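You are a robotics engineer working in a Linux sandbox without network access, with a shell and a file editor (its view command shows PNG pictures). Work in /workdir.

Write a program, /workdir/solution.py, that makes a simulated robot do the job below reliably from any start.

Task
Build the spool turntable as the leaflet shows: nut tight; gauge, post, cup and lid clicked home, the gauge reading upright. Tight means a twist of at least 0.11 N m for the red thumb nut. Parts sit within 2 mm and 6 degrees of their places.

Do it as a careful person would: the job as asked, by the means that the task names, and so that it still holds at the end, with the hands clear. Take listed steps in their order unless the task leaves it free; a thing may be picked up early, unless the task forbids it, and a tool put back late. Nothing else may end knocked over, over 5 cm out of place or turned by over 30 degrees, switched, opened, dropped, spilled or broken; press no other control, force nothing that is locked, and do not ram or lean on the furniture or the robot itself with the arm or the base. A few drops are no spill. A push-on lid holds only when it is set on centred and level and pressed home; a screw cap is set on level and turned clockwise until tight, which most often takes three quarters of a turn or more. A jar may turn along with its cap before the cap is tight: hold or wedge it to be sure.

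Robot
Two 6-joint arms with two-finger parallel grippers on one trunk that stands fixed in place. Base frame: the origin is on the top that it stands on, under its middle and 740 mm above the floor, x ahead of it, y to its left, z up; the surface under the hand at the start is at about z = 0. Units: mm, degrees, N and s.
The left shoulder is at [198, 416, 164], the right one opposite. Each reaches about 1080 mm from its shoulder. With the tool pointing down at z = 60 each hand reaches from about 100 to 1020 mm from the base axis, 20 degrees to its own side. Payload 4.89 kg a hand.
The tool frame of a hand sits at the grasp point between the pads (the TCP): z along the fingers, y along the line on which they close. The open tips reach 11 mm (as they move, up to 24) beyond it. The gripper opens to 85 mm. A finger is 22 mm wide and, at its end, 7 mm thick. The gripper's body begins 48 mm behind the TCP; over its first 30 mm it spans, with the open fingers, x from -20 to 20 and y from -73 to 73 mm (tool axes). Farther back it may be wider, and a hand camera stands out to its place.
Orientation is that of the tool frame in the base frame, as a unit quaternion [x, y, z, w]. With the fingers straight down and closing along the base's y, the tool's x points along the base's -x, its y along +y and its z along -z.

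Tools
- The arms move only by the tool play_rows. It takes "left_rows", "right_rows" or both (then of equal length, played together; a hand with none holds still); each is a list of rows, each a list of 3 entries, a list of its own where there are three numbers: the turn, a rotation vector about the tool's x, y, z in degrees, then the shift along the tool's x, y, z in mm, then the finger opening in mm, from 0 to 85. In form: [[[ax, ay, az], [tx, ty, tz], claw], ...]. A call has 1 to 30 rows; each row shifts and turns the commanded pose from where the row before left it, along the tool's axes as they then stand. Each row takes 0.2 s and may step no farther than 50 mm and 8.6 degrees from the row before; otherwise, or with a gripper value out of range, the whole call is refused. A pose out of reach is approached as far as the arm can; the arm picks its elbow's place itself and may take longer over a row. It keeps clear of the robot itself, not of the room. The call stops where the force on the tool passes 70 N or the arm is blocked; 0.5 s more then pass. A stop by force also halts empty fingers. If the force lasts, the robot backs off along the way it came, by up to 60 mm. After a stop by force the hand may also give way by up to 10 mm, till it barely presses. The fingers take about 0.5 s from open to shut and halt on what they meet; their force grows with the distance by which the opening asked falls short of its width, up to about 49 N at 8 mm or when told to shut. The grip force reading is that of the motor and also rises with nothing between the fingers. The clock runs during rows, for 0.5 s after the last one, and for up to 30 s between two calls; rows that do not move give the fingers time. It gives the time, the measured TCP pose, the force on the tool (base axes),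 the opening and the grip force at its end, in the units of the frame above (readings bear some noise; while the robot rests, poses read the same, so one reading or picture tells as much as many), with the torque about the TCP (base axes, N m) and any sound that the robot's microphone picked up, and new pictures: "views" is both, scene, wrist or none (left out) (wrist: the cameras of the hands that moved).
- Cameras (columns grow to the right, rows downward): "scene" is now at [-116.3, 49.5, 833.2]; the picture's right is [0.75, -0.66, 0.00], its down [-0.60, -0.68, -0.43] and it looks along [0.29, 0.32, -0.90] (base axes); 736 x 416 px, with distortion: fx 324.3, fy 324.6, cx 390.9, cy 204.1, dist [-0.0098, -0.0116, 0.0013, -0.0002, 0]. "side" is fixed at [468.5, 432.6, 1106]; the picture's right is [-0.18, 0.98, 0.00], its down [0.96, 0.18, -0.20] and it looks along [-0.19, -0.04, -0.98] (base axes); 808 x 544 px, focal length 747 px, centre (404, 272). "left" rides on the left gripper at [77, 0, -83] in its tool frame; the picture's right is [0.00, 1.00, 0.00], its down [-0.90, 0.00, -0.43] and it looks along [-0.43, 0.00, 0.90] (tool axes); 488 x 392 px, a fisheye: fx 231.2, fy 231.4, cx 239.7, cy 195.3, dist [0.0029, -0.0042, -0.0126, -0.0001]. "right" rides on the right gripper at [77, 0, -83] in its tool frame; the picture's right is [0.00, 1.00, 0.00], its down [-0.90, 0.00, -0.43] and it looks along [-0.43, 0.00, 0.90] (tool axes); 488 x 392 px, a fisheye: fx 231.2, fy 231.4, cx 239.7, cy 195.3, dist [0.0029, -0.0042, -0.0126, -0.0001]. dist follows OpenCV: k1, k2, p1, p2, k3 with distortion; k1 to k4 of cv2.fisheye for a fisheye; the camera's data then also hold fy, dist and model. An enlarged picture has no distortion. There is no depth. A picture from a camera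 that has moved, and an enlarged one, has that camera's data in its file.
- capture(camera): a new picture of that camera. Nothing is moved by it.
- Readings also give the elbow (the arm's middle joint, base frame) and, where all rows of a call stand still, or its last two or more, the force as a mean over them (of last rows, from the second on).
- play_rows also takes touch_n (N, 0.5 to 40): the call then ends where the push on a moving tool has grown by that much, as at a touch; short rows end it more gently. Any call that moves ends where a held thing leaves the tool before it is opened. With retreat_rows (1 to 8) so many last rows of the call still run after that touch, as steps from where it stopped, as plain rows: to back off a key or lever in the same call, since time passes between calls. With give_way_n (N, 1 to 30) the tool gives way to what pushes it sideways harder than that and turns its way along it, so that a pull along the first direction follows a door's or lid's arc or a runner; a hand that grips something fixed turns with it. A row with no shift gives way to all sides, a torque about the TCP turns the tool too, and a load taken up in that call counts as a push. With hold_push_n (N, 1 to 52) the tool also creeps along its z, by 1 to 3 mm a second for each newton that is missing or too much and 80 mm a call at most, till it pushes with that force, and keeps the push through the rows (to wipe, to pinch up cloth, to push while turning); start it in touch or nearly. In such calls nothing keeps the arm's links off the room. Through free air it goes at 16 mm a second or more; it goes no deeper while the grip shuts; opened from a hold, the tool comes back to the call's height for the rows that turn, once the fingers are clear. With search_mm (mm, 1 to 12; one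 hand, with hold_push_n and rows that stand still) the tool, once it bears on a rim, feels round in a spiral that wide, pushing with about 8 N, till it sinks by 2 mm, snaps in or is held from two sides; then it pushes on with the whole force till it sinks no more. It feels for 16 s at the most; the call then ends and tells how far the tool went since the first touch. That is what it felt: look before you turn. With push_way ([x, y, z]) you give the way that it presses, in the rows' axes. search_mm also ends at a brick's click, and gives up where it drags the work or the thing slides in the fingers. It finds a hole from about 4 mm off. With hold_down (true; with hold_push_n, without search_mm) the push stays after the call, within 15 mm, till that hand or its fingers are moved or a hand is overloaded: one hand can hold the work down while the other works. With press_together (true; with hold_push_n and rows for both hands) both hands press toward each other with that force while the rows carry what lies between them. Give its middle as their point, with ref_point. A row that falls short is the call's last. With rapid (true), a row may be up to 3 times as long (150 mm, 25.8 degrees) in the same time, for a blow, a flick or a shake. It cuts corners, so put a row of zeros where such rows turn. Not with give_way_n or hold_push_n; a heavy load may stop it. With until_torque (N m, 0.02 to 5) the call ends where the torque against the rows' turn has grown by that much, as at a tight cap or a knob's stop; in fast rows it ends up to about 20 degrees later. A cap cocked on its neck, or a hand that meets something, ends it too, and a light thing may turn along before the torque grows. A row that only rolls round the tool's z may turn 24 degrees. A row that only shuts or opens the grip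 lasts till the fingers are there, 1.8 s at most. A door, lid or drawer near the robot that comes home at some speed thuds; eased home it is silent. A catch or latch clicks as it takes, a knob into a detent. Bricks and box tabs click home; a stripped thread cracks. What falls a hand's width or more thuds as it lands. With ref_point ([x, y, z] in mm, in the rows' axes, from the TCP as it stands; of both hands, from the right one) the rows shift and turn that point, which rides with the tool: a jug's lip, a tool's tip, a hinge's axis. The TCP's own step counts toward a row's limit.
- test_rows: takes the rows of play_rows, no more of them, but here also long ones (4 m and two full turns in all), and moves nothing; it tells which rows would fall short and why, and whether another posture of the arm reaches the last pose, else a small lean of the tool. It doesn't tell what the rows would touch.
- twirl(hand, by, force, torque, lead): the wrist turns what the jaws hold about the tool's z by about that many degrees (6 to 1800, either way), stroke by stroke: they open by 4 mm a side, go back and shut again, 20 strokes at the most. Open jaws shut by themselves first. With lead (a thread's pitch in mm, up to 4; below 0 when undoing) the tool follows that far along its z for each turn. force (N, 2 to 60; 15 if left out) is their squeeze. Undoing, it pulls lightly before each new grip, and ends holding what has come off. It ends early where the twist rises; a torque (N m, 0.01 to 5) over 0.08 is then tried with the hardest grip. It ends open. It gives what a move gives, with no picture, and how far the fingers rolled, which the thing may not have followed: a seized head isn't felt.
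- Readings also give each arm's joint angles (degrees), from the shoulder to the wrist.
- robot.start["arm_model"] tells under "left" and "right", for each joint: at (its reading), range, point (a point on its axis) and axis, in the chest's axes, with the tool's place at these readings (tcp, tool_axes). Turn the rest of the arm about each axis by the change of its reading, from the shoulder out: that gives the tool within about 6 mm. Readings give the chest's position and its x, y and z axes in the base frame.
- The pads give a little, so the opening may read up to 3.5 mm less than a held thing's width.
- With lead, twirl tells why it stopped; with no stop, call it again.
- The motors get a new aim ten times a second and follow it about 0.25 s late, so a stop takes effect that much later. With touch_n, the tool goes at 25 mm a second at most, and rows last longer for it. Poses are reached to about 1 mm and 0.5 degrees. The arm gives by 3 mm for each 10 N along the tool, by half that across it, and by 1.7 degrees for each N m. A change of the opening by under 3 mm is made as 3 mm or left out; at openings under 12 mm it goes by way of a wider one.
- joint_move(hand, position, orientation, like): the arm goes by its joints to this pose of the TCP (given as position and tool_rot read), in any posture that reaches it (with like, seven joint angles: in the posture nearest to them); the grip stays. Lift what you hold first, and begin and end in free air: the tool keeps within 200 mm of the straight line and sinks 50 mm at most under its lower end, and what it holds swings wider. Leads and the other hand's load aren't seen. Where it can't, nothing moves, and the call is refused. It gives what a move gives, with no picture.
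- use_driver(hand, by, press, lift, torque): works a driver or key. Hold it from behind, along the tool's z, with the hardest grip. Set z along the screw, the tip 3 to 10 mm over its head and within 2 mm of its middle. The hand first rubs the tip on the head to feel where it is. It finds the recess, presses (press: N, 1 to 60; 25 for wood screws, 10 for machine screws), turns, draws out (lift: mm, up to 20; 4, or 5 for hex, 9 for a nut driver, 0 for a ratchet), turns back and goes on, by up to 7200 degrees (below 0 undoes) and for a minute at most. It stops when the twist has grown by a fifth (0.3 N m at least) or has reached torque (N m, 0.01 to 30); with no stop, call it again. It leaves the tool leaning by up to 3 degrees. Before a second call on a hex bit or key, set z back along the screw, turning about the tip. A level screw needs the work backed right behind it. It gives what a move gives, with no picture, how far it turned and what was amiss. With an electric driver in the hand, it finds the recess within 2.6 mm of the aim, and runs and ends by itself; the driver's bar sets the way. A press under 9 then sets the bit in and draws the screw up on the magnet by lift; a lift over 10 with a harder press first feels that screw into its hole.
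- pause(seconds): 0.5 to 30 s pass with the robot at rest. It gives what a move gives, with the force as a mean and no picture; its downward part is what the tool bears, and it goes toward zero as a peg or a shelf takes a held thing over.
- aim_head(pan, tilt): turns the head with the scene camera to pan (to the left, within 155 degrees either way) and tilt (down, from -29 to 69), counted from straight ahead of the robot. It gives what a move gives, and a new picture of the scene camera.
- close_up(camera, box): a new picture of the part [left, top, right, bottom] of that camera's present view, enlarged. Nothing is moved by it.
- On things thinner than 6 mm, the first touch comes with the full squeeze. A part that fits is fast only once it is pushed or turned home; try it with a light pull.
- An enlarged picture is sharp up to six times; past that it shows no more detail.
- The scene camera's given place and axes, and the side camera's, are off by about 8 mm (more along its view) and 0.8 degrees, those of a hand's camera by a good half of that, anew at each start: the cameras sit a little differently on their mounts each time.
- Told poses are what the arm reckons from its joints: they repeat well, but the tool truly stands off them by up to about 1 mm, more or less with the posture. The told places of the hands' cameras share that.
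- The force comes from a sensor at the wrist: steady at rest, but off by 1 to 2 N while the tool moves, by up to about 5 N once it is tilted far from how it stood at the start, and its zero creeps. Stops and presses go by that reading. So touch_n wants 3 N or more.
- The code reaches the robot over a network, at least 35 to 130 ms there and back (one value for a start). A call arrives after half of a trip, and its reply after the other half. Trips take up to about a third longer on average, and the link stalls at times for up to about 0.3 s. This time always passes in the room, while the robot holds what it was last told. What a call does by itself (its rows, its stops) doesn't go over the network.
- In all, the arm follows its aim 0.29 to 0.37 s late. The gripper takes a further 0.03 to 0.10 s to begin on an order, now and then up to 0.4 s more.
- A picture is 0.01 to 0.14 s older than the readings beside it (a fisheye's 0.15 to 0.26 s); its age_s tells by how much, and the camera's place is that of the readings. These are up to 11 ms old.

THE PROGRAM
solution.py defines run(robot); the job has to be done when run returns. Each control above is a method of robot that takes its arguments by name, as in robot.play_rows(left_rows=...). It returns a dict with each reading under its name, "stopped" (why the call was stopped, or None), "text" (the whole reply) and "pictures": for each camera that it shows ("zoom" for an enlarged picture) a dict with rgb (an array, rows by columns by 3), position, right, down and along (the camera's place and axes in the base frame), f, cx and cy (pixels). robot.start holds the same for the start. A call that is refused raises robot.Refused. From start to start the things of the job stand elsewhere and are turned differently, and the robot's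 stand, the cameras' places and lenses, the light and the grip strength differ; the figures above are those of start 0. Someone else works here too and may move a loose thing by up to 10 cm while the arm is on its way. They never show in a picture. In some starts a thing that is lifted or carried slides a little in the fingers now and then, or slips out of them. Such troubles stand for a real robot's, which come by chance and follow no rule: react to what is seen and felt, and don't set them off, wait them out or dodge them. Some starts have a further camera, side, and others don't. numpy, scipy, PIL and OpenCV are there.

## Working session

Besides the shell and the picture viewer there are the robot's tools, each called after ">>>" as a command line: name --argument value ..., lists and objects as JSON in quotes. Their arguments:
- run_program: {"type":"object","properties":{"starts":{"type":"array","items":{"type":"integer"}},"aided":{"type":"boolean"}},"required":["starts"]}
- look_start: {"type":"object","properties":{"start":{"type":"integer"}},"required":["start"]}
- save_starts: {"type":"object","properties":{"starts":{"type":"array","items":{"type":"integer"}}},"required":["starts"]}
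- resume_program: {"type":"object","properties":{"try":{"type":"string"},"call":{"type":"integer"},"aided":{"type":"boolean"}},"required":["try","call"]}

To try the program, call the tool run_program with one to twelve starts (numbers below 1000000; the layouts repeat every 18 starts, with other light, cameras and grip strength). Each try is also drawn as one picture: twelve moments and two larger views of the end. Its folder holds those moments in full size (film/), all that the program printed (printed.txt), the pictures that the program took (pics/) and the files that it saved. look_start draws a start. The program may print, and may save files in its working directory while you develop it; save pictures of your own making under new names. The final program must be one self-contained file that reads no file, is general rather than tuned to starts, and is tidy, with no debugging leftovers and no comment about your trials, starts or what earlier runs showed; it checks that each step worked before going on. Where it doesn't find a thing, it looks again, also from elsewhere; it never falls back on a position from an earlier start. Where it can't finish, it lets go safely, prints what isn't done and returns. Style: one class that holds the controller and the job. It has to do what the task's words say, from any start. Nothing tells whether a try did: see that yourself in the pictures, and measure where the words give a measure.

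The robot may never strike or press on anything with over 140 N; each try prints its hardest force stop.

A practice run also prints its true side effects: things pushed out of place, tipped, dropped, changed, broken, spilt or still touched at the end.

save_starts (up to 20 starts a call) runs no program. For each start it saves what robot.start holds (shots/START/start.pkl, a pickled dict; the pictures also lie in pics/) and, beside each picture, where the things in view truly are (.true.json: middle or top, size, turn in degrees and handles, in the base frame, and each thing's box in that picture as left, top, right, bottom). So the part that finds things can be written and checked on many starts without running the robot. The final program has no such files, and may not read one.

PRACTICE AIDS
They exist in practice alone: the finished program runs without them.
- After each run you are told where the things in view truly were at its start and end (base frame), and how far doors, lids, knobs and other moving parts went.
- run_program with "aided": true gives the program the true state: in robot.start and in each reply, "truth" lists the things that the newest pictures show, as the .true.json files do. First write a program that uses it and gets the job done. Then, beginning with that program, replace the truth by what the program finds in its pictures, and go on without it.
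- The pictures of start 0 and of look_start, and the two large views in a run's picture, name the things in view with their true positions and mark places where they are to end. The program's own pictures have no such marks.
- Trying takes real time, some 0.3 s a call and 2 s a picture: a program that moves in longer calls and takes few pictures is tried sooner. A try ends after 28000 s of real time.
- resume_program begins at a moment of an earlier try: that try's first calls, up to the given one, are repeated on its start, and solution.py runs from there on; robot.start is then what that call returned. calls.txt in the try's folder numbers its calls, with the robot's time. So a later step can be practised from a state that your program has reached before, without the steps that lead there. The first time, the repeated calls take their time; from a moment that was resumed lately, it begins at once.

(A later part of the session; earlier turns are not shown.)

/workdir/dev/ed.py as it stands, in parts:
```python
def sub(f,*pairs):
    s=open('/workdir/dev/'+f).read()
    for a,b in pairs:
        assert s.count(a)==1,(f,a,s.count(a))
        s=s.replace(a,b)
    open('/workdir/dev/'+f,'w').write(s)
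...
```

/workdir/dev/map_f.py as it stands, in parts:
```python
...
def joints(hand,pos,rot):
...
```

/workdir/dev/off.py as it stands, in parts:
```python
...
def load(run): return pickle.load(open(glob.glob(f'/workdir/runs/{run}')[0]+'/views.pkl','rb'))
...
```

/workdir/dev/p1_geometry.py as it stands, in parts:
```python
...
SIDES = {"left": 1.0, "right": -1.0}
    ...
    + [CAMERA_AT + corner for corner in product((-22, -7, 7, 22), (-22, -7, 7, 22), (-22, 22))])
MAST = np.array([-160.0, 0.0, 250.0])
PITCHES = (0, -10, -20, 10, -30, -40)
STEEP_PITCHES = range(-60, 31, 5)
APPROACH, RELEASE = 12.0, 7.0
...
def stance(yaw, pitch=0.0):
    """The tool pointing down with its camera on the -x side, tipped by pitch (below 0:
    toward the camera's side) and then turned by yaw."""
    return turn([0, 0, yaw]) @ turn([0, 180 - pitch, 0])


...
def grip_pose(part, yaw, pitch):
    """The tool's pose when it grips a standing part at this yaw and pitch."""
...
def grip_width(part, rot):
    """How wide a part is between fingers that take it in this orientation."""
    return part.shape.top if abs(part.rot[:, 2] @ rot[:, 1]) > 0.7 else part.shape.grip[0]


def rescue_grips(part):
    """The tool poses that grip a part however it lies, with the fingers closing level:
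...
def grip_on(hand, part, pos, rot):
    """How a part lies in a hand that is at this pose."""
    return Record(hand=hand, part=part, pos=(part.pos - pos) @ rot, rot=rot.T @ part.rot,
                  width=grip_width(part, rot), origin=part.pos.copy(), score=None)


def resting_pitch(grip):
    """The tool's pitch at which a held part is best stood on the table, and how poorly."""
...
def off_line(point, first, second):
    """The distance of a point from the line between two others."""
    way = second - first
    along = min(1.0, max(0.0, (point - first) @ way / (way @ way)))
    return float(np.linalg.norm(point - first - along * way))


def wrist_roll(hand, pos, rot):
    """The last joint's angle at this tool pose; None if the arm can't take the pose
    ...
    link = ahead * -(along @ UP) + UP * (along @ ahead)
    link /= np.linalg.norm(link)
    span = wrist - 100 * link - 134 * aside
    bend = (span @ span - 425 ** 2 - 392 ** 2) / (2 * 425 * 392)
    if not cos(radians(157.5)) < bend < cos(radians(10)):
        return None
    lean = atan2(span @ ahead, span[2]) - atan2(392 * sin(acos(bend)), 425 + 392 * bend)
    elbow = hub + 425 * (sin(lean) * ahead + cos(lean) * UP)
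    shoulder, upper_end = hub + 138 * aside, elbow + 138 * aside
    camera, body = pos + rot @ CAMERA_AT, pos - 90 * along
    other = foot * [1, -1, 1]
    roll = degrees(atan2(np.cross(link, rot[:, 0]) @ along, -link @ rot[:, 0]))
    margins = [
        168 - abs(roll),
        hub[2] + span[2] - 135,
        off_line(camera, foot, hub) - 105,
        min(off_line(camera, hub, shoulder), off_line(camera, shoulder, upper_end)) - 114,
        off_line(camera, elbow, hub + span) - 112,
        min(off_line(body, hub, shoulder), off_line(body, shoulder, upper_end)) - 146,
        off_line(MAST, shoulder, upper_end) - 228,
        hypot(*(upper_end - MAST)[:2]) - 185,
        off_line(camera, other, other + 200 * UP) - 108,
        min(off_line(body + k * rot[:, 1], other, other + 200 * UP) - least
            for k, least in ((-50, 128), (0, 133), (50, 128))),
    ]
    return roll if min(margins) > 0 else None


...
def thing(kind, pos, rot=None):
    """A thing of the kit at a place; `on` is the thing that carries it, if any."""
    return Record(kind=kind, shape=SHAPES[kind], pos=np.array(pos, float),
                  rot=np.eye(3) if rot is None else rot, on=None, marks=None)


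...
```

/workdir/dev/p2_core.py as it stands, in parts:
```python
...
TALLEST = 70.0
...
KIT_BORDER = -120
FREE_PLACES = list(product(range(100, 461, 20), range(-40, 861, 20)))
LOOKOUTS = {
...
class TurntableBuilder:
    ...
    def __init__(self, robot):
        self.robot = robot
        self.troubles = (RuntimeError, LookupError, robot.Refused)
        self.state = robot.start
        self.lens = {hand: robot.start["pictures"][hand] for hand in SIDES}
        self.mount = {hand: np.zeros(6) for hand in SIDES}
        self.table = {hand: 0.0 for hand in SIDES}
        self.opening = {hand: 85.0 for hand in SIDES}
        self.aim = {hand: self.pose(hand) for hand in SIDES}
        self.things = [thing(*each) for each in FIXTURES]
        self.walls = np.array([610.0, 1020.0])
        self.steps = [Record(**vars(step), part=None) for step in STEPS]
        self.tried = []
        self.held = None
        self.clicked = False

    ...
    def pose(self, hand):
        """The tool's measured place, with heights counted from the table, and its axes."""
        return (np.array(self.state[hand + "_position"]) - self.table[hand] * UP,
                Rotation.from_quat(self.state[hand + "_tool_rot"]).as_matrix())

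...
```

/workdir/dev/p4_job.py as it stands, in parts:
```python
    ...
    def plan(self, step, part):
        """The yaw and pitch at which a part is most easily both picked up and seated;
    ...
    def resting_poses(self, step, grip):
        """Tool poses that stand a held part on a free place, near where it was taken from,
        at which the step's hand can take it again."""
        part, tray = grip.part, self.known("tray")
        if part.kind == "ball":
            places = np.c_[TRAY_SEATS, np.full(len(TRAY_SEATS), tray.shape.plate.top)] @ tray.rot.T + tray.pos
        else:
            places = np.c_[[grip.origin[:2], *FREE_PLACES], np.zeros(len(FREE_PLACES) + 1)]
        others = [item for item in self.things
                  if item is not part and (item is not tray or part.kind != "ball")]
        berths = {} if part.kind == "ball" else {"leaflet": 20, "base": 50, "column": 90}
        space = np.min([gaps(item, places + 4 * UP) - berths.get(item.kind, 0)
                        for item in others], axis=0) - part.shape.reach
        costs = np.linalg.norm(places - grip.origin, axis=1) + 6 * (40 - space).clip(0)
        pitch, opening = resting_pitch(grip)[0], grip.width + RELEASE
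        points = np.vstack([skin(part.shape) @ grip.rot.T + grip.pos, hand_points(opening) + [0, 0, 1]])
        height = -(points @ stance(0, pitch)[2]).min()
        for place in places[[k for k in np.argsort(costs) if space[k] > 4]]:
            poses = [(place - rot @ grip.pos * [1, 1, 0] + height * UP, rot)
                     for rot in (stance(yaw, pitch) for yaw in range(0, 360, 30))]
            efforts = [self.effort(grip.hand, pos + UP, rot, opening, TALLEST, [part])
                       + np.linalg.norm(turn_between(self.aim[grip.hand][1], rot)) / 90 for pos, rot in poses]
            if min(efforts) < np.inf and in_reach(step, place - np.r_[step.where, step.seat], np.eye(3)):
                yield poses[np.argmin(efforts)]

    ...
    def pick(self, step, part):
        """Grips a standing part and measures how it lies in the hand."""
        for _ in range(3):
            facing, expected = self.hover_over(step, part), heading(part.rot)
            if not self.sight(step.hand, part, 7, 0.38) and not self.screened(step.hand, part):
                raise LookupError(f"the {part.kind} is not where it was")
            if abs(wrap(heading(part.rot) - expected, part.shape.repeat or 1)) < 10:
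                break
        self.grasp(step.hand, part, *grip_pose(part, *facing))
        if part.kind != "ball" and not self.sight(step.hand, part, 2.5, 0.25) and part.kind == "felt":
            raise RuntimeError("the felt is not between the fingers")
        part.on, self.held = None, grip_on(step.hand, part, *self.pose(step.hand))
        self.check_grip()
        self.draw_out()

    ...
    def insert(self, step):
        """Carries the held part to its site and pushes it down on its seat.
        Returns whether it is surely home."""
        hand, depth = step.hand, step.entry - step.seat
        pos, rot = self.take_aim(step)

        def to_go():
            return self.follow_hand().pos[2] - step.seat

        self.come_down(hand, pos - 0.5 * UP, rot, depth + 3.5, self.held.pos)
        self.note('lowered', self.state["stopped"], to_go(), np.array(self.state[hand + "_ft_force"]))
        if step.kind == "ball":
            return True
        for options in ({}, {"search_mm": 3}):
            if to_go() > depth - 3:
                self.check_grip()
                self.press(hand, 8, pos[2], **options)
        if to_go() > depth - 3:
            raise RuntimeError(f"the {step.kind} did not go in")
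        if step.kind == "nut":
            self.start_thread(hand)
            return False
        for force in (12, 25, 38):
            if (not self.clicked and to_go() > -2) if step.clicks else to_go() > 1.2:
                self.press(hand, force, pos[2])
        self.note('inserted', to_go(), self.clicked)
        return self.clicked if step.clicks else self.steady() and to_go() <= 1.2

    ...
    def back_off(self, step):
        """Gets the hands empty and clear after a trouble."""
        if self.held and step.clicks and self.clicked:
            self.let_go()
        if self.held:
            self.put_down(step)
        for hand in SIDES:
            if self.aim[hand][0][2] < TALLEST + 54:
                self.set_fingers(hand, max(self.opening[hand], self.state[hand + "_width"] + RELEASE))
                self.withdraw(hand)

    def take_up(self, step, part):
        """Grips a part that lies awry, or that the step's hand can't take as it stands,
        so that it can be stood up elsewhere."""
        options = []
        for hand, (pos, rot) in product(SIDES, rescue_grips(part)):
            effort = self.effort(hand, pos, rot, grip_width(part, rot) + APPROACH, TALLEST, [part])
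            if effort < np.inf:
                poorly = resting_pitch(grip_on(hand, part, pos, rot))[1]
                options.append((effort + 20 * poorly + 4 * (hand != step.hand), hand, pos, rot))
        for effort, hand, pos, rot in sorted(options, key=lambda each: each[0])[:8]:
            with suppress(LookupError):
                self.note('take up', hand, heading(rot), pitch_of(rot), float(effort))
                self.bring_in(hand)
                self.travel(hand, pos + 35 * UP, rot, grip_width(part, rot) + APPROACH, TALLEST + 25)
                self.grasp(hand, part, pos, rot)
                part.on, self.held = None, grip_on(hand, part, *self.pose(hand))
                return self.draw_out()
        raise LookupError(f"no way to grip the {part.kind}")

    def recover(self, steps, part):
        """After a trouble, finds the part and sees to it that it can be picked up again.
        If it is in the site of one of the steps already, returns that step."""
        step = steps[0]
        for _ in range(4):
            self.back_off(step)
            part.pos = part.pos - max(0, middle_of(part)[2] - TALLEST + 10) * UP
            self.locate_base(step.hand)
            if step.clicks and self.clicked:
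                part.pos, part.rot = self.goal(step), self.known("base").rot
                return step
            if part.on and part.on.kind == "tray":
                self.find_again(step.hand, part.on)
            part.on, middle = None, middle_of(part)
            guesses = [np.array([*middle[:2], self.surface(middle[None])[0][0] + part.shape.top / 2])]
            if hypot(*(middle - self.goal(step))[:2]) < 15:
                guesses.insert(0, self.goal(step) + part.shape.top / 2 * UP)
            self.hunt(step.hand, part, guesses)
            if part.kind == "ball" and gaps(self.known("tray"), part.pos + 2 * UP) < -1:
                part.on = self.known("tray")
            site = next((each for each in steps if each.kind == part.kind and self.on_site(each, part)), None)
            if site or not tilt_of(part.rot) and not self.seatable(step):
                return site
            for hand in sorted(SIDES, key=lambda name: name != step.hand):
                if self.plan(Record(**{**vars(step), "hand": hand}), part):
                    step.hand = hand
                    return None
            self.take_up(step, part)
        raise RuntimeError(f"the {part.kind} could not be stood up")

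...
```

```bash
cd /workdir/dev && python3 - <<'E'
from ed import *
sub('p1_geometry.py',
('''MAST = np.array([-160.0, 0.0, 250.0])
''','''MAST, MAST_FRONT = np.array([-160.0, 0.0, 250.0]), (-50.0, 0.0)
'''),
('''    shoulder, upper_end = hub + 138 * aside, elbow + 138 * aside
''','''    shoulder, upper_end, lower_end = hub + 138 * aside, elbow + 138 * aside, hub + span
'''),
('''        hub[2] + span[2] - 135,
''','''        lower_end[2] - 135,
'''),
('''        off_line(camera, elbow, hub + span) - 112,
''','''        off_line(camera, elbow, lower_end) - 112,
'''),
('''        hypot(*(upper_end - MAST)[:2]) - 185,
''','''        hypot(*(upper_end - MAST)[:2]) - 185,
        off_line(np.array([*MAST_FRONT, min(340, lower_end[2])]), lower_end, lower_end + 134 * aside) - 88,
'''))
sub('p2_core.py',
('''        self.tried = []
''','''        self.tried = []
        self.vain_picks = 0
'''))
sub('p4_job.py',
('''        """Grips a standing part and measures how it lies in the hand."""
''','''        """Grips a standing part and measures how it lies in the hand."""
        self.vain_picks += 1
'''),
('''        part.on, self.held = None, grip_on(step.hand, part, *self.pose(step.hand))
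''','''        part.on, self.held = None, grip_on(step.hand, part, *self.pose(step.hand))
        self.vain_picks = 0
'''),
('''        for force in (12, 25, 38):
''','''        for force in () if step.kind == "felt" else (12, 25, 38):
'''),
('''        for hand, (pos, rot) in product(SIDES, rescue_grips(part)):
            effort = self.effort(hand, pos, rot, grip_width(part, rot) + APPROACH, TALLEST, [part])
            if effort < np.inf:
                poorly = resting_pitch(grip_on(hand, part, pos, rot))[1]
                options.append((effort + 20 * poorly + 4 * (hand != step.hand), hand, pos, rot))
        for effort, hand, pos, rot in sorted(options, key=lambda each: each[0])[:8]:
''','''        for hand in SIDES:
            rated = []
            for pos, rot in rescue_grips(part):
                effort = self.effort(hand, pos, rot, grip_width(part, rot) + APPROACH, TALLEST, [part])
                if effort < np.inf:
                    poorly = resting_pitch(grip_on(hand, part, pos, rot))[1]
                    rated.append((effort + 20 * poorly + 4 * (hand != step.hand), hand, pos, rot))
            options += sorted(rated, key=lambda each: each[0])[:6]
        for effort, hand, pos, rot in sorted(options, key=lambda each: each[0]):
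'''),
('''        """After a trouble, finds the part and sees to it that it can be picked up again.
        If it is in the site of one of the steps already, returns that step."""
''','''        """After a trouble, finds the part and sees to it that it can be picked up again; if
        picking it keeps failing, it is stood elsewhere. If it is in the site of one of the
        steps already, returns that step."""
'''),
('''                if self.plan(Record(**{**vars(step), "hand": hand}), part):
                    step.hand = hand
                    return None
''','''                if self.vain_picks < 3 and self.plan(Record(**{**vars(step), "hand": hand}), part):
                    step.hand = hand
                    return None
            self.vain_picks = 0
'''),
('''            places = np.c_[[grip.origin[:2], *FREE_PLACES], np.zeros(len(FREE_PLACES) + 1)]
''','''            places = FREE_PLACES
'''),
('''{"leaflet": 20, "base": 50, "column": 90}''','''{"leaflet": 20, "base": 50, "mast": 60, "column": 90}'''),
)
sub('p2_core.py',('''FREE_PLACES = list(product(range(100, 461, 20), range(-40, 861, 20)))''','''FREE_PLACES = np.array(list(product(range(100, 461, 20), range(-40, 861, 20), [0.0])))'''))
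E
./build.sh t_rec.py t_run.py; cp final_044.py ../solution.py; cat resume.py; python3 - <<'E'
from off import *
R=pickle.load(open(glob.glob('/workdir/runs/046_*')[0]+'/map.pkl','rb'))
m=np.array([wrist_roll(r[0],r[1],stance(r[2],r[3])) is not None for r in R]); ok=np.array([r[4] for r in R]); bad=np.array(['no clear posture' in r[5] and not r[4] for r in R])
print('still too hopeful',(m&bad).sum(),'needlessly refused',(~m&ok).sum())
for x,y in ((3,174),(9,235),(73,134),(86,120),(108,125),(-14,161),(-60,200),(20,150),(-80,250),(-20,120),(-90,170)):
    p=thing('nut',(x,y,0)); print((x,y),[[sum(wrist_roll(h,*grip_pose(p,yaw,pt)) is not None for yaw in range(0,360,15)) for pt in (0,-20,20)] for h in ('right','left')])
E
grep -A9 "plan felt" /workdir/runs/045_start152/log.txt | cut -c1-190 | head -14
```

```text
# usage: resume.py RUN STEP  -> builds solution.py that resumes at that step; prints the call number
import sys,pickle,base64,subprocess
c,blob=pickle.load(open(f'/workdir/runs/{sys.argv[1]}/snaps.pkl','rb'))[int(sys.argv[2])]
open('/tmp/t_res.py','w').write(f"\nRESUME = ({int(sys.argv[2])}, {c}, {base64.b64encode(blob)!r})\n")
subprocess.run(['/workdir/dev/build.sh','t_rec.py','t_run.py',*sys.argv[3:],'/tmp/t_res.py']); print('call',c)
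still too hopeful 10 needlessly refused 24
(3, 174) [[0, 15, 13], [0, 12, 10]]
(9, 235) [[22, 11, 11], [0, 6, 5]]
(73, 134) [[23, 16, 14], [23, 14, 11]]
(86, 120) [[23, 16, 15], [23, 16, 13]]
(108, 125) [[22, 18, 17], [22, 15, 13]]
(-14, 161) [[0, 13, 11], [23, 14, 11]]
(-60, 200) [[23, 7, 7], [0, 12, 10]]
(20, 150) [[0, 15, 13], [22, 14, 12]]
(-80, 250) [[0, 6, 6], [0, 11, 8]]
(-20, 120) [[0, 9, 7], [22, 16, 14]]
(-90, 170) [[0, 10, 10], [22, 15, 13]]
   NOTE #576 1171s plan felt (75, 0) 4.74
#577 test {'right_rows': '26 rows, claw 34.0'} every row is in reach
#578 1178.6 play_rows {'right_rows': '29 rows, claw 34.0'} -> [532.1, 228.2, 57.6] F[-0.3, 0.0, 0.4] T[0.01, -0.06, 0.01] w33.9 g0.0 q[44.3, 49.7, 0.0, 61.1, 110.7, 90.0, -30.6] stop=None ri
#579 close_up
   NOTE #579 1179s sight felt 0.78 True [-0.1   2.33  0.  ] -0.0
#580 1180.3 play_rows {'right_rows': '4 rows, claw 34.0'} -> [532.2, 230.5, 51.9] F[-0.3, -0.1, 0.5] T[0.02, -0.06, 0.03] w33.9 g0.0 q[44.4, 50.3, 0.0, 60.8, 111.1, 90.0, -30.5] stop=None ri
#581 1182.4 play_rows {'right_rows': '7 rows, claw 34.0', 'touch_n': 6} -> [531.6, 230.2, 32.7] F[0.0, 0.1, 0.6] T[0.01, -0.02, 0.02] w33.9 g0.0 q[44.4, 51.4, 0.0, 61.9, 113.2, 90.0, -30.5] 
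#582 1184.1 play_rows {'right_rows': '3 rows, claw 19.5'} -> [531.6, 230.2, 32.7] F[0.0, -0.1, 0.4] T[0.04, -0.01, 0.03] w20.0 g4.4 q[44.4, 51.3, 0.0, 61.9, 113.2, 90.0, -30.5] stop=None rig
#583 1185.2 play_rows {'right_rows': '2 rows, claw 19.5'} -> [531.6, 230.2, 32.7] F[0.0, 0.1, 0.7] T[0.0, -0.02, 0.02] w20.0 g4.3 q[44.4, 51.3, 0.0, 61.9, 113.2, 90.0, -30.5] stop=None right
   NOTE #583 1185s grip felt 20.0 4.3 [0.  0.1 0.7] [-0.37 -0.26 -1.31]
```

```bash
cd /workdir/dev && python3 - <<'E'
src=open('map_f.py').read().split('left=~ok')[0]; exec(src)
def D(j,x0=-50,H=340,y0=0):
    a,b=j['w1']; return off_line(np.array([x0,y0,min(H,a[2])]),a,b)
for x,y in ((3,174),(9,235),(-14,161)):
    print((x,y),[(z,round(D(joints('right',np.array([x,y,z]),stance(30))),1),joints('right',np.array([x,y,z]),stance(30))['w1'][0].round()) for z in (26,53,95)])
d=np.array([D(j) for j in J]); z=np.array([j['w1'][0][2] for j in J]); pt=np.array([r[3] for r in R])
sel=np.where((pt==0)&(d<100)&(np.array([r[0] for r in R])=='right'))[0]
for zz in (26,40,70,110): print(zz,' '.join(f"{d[i]:.0f}{'+' if ok[i] else 'X'}" for i in sorted(sel,key=lambda i:d[i]) if R[i][1][2]==zz))
E
```

```text
(3, 174) [(26, 84.9, array([123.,  57., 268.])), (53, 84.9, array([123.,  57., 295.])), (95, 84.9, array([123.,  57., 337.]))]
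(9, 235) [(26, 143.5, array([129., 119., 268.])), (53, 143.5, array([129., 119., 295.])), (95, 143.5, array([129., 119., 337.]))]
(-14, 161) [(26, 66.7, array([109.,  48., 268.])), (53, 66.7, array([109.,  48., 295.])), (95, 66.7, array([109.,  48., 337.]))]
26 5X 17X 26X 27X 28X 33X 41X 42X 48X 54X 55X 58X 59X 59X 66X 67X 71X 72X 79X 81+ 92+ 92+ 93+
40 3X 6X 16X 29X 38X 42X 44X 53X 65X 78X 80+ 81+ 81+ 87+ 88+
70 5X 26X 43X 45X 46X 46X 50X 53X 53X 58X 76+ 79+ 81+ 94+ 94+
110 12X 16X 19X 27X 37X 39X 47X 47X 49X 53X 61X 76X 78+ 79+ 83+ 84+ 86+ 88+ 91+ 96+ 97+
```

```bash
cd /workdir/dev && sed -i 's/lower_end + 134 \* aside) - 88,/lower_end + 134 * aside) - 82,/' p1_geometry.py && python3 resume.py 045_start145 12
```

```text
call 467
```

>>> resume_program --try "045_start145" --call 467 --aided true

```text
start 145: the program ran to its end; ended at 871 s after 11 calls; force stops 0; side effects: none; picture: runs/047_start145/film.png
truly, at the start (base frame, mm): turntable base middle [258.0, 436.0, 31.0], turned -102.0 degrees; race disc middle [188.0, 628.0, 7.0], turned -89.0 degrees; ball cage middle [173.0, 758.0, 7.0], turned -72.0 degrees; spool platter middle [143.0, 231.0, 10.0], turned -92.0 degrees; sample spool middle [463.0, 147.0, 22.0], turned -107.0 degrees; steel ball middle [282.0, 711.0, 13.0], turned -92.0 degrees; steel ball middle [280.0, 666.0, 13.0], turned -92.0 degrees; steel ball middle [278.0, 620.0, 13.0], turned -92.0 degrees; steel ball middle [328.0, 710.0, 13.0], turned -92.0 degrees; steel ball middle [326.0, 664.0, 13.0], turned -92.0 degrees; steel ball middle [324.0, 618.0, 13.0], turned -92.0 degrees; felt plug middle [357.0, 237.0, 9.0], turned -76.0 degrees; desiccant pod middle [281.0, 774.0, 20.0], turned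 -85.0 degrees; desiccant pod middle [454.0, 779.0, 20.0], turned -120.0 degrees; red thumb nut middle [73.0, 134.0, 7.0], turned -69.0 degrees; wiper post middle [305.0, 271.0, 24.0], turned -79.0 degrees
truly, at the end (base frame, mm): turntable base middle [271.0, 414.0, 31.0], turned -102.0 degrees; race disc middle [277.0, 439.0, 19.0], turned -161.0 degrees; ball cage middle [276.0, 439.0, 22.0], turned -162.0 degrees; spool platter middle [277.0, 439.0, 40.0], turned -179.0 degrees; sample spool middle [463.0, 147.0, 22.0], turned -107.0 degrees; steel ball middle [250.0, 464.0, 23.0], turned 162.0 degrees; steel ball middle [312.0, 450.0, 23.0], turned -147.0 degrees; steel ball middle [269.0, 403.0, 23.0], turned -117.0 degrees; steel ball middle [243.0, 428.0, 23.0], turned -128.0 degrees; steel ball middle [285.0, 475.0, 23.0], turned -72.0 degrees; steel ball middle [304.0, 414.0, 23.0], turned -67.0 degrees; felt plug middle [357.0, 237.0, 9.0], turned -76.0 degrees; desiccant pod middle [241.0, 514.0, 32.0], turned -128.0 degrees; desiccant pod middle [339.0, 493.0, 32.0], turned 2.0 degrees; red thumb nut middle [73.0, 134.0, 7.0], turned -69.0 degrees; wiper post middle [305.0, 271.0, 24.0], turned -79.0 degrees
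Stopped: 'TurntableBuilder' object has no attribute 'vain_picks'.
Not mounted: nut, post, cup, felt, lid, spool.
troubles: ["848s 'TurntableBuilder' object has no attribute 'vain_picks'"] cpu 1
```

```bash
cd /workdir/dev && ls && wc -l p*.py && cat t_run.py t_rec.py resume.py build.sh
```

```text
balls.py
base.py
build.sh
cal.py
cal2.py
cal3.py
cal4.py
cal5.py
chk.py
dims.py
ed.py
feat_t.py
final.py
final_044.py
g.py
geo.py
gl_t.py
gl_t2.py
gl_t3.py
h.py
lay.py
lf.py
lf2.py
lg.py
map_f.py
map_t.py
meas.py
mo_t.py
mont.py
mv.py
off.py
p1_geometry.py
p2_core.py
p3_find.py
p4_job.py
patch_t.py
pl.py
rc.py
rc2.py
resume.py
rt_t.py
shine_t.py
si_t.py
sol.py
str_t.py
sv.py
t_cal.py
t_drop.py
t_map.py
t_nut.py
t_rec.py
t_run.py
t_spool.py
t_survey.py
tr.py
tt_t.py
tu_t.py
vw.py
   674 p1_geometry.py
   328 p2_core.py
   370 p3_find.py
   651 p4_job.py
    21 patch_t.py
    16 pl.py
  2060 total

SNAPS = {}
def snap(self, number):
    d = {k: v for k, v in vars(self).items() if k not in ('robot', 'state', 'troubles', 'survey')}
    d['lens'] = {h: {k: (v if k != 'rgb' else np.zeros(v.shape[:2] + (0,))) for k, v in l.items()} for h, l in self.lens.items()}
    for t in self.things: t.shape = None
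    SNAPS[number] = (COUNT[0], pickle.dumps(d))
    for t in self.things: t.shape = SHAPES[t.kind]
    self.note('STEP', number, STEPS[number].kind if number < len(STEPS) else '')
    if number >= STOP: raise SystemExit
    self.number = number; self.began = self.state['time_s']
TurntableBuilder.snap = snap
RESUME = None
STOP = 99
def run(robot):
    try:
        if RESUME:
            import base64
            b = TurntableBuilder.__new__(TurntableBuilder)
            vars(b).update(pickle.loads(base64.b64decode(RESUME[2]))); b.robot, b.state = Spy(robot), robot.start
            b.troubles = (RuntimeError, LookupError, robot.Refused)
            COUNT[0] = RESUME[1]; b.__dict__.setdefault("walls", np.array([610., 1020.])); b.clicked = False; b.tried = []
            for t in b.things: t.shape = SHAPES[t.kind]; t.marks = None
            if 'steps' not in vars(b):
                b.steps = [Record(**vars(s), part=None) for s in STEPS]
                for s in b.steps[:RESUME[0]]: s.part = min((t for t in b.things if t.kind == s.kind and t.on is b.known('base')), key=lambda t: np.linalg.norm(t.pos - b.goal(s)))
            b.survey = lambda: None
            b.run()
        else:
            b = TurntableBuilder(robot)
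            b.run()
    except SystemExit as e: print('EXIT', e)
    except Exception as e:
        import traceback; LOG.append(traceback.format_exc()); print('FAILED', repr(e)[:200])
    finally:
        print('troubles:', TROUBLES, 'cpu', round(time.process_time()))
        dump(); pickle.dump(SNAPS, open('snaps.pkl', 'wb'))


import pickle, copy, time
np.set_printoptions(precision=2, suppress=True, linewidth=200)
VIEWS = []
_look = TurntableBuilder.look
def look(self, hand, at=None, radius=0.0):
    v = _look(self, hand, at, radius)
    VIEWS.append(dict(hand=hand, pos=v.pos.copy(), rot=v.rot, opening=v.opening, focal=v.focal, dist=v.dist, centre=v.centre,
                      png=cv2.imencode('.png', v.rgb)[1], mount=self.mount[hand].copy(), table=self.table[hand], at=None if at is None else np.array(at), tag=getattr(self, 'tag', ''), t=self.state['time_s'],
                      things=[(t.kind, t.pos.copy(), t.rot.copy(), t.on.kind if t.on else None, bool(self.held and self.held.part is t)) for t in self.things]))
    return v
TurntableBuilder.look = look
def dump():
    pickle.dump(VIEWS, open('views.pkl', 'wb'))
    open('log.txt', 'w').write('\n'.join(LOG))
LOG = []
COUNT = [0]
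class Spy:
    def __init__(self, robot): self.r = robot; self.start = robot.start; self.Refused = robot.Refused
    def __getattr__(self, name):
        def f(**k):
            COUNT[0] += 1
            r = getattr(self.r, name)(**k)
            h = 'left' if 'left_rows' in k or k.get('hand') == 'left' or k.get('camera') == 'left' else 'right'
            o = {a: (b if not a.endswith('rows') else f'{len(b)} rows, claw {b[-1][2]:.1f}') for a, b in k.items()}
            if name == 'test_rows': LOG.append(f"#{COUNT[0]} test {o} {r['text'][:200]}")
            elif h + '_position' in r and name not in ('capture', 'close_up'):
                LOG.append(f"#{COUNT[0]} {r['time_s']} {name} {o} -> {r[h + '_position']} F{r[h + '_ft_force']} T{r[h + '_wrist_torque']} w{r[h + '_width']} g{r[h + '_gripper_force']} q{r[h + '_joint angles']} stop={r['stopped']} "
                           + ' | '.join(l for l in r['text'].split('\n') if not l.startswith(('left_', 'right_', 'time_s', 'chest', 'head pan')))[:600]
                           + (' TRUTH ' + ' '.join(f"{t['name']}{t['centre']}y{t['yaw']}t{t['tilt']}" for t in r['truth']) if r.get('truth') else ''))
            else: LOG.append(f"#{COUNT[0]} {name}")
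            return r
        return f
_init = TurntableBuilder.__init__
TurntableBuilder.__init__ = lambda self, robot: _init(self, Spy(robot))
def note(self, *words):
    text = ' '.join([f"#{COUNT[0]} {self.state['time_s']:.0f}s"] + [str(np.round(w, 2) if isinstance(w, (float, np.ndarray)) else w) for w in words])
    LOG.append('   NOTE ' + text)
    if words[0] in ('TROUBLE', 'GAVE UP'):
        import traceback, sys
        tb = traceback.extract_tb(sys.exc_info()[2])
        if words[0] == 'GAVE UP': LOG.append(traceback.format_exc())
        LOG.append('   NOTE     at ' + ' > '.join(f'{f.name}:{f.lineno}' for f in tb) + ' ' + type(words[1]).__name__)
        if 'INJECTED' not in str(words[1]): TROUBLES.append(f"{self.state['time_s']:.0f}s {str(words[1])[:70]}")
        if len(TROUBLES) > 14: raise SystemExit('too many troubles')
    if self.state['time_s'] - getattr(self, 'began', 1e9) > 1300: self.began = 1e9; raise SystemExit('step too long')
TROUBLES = []
TurntableBuilder.note = note
# usage: resume.py RUN STEP  -> builds solution.py that resumes at that step; prints the call number
import sys,pickle,base64,subprocess
c,blob=pickle.load(open(f'/workdir/runs/{sys.argv[1]}/snaps.pkl','rb'))[int(sys.argv[2])]
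open('/tmp/t_res.py','w').write(f"\nRESUME = ({int(sys.argv[2])}, {c}, {base64.b64encode(blob)!r})\n")
subprocess.run(['/workdir/dev/build.sh','t_rec.py','t_run.py',*sys.argv[3:],'/tmp/t_res.py']); print('call',c)
#!/bin/bash
# usage: build.sh [tail files]
cd /workdir/dev; cat p[0-9]_*.py > /workdir/dev/sol.py; cat sol.py "$@" > /workdir/solution.py; python3 -m py_compile /workdir/solution.py
```

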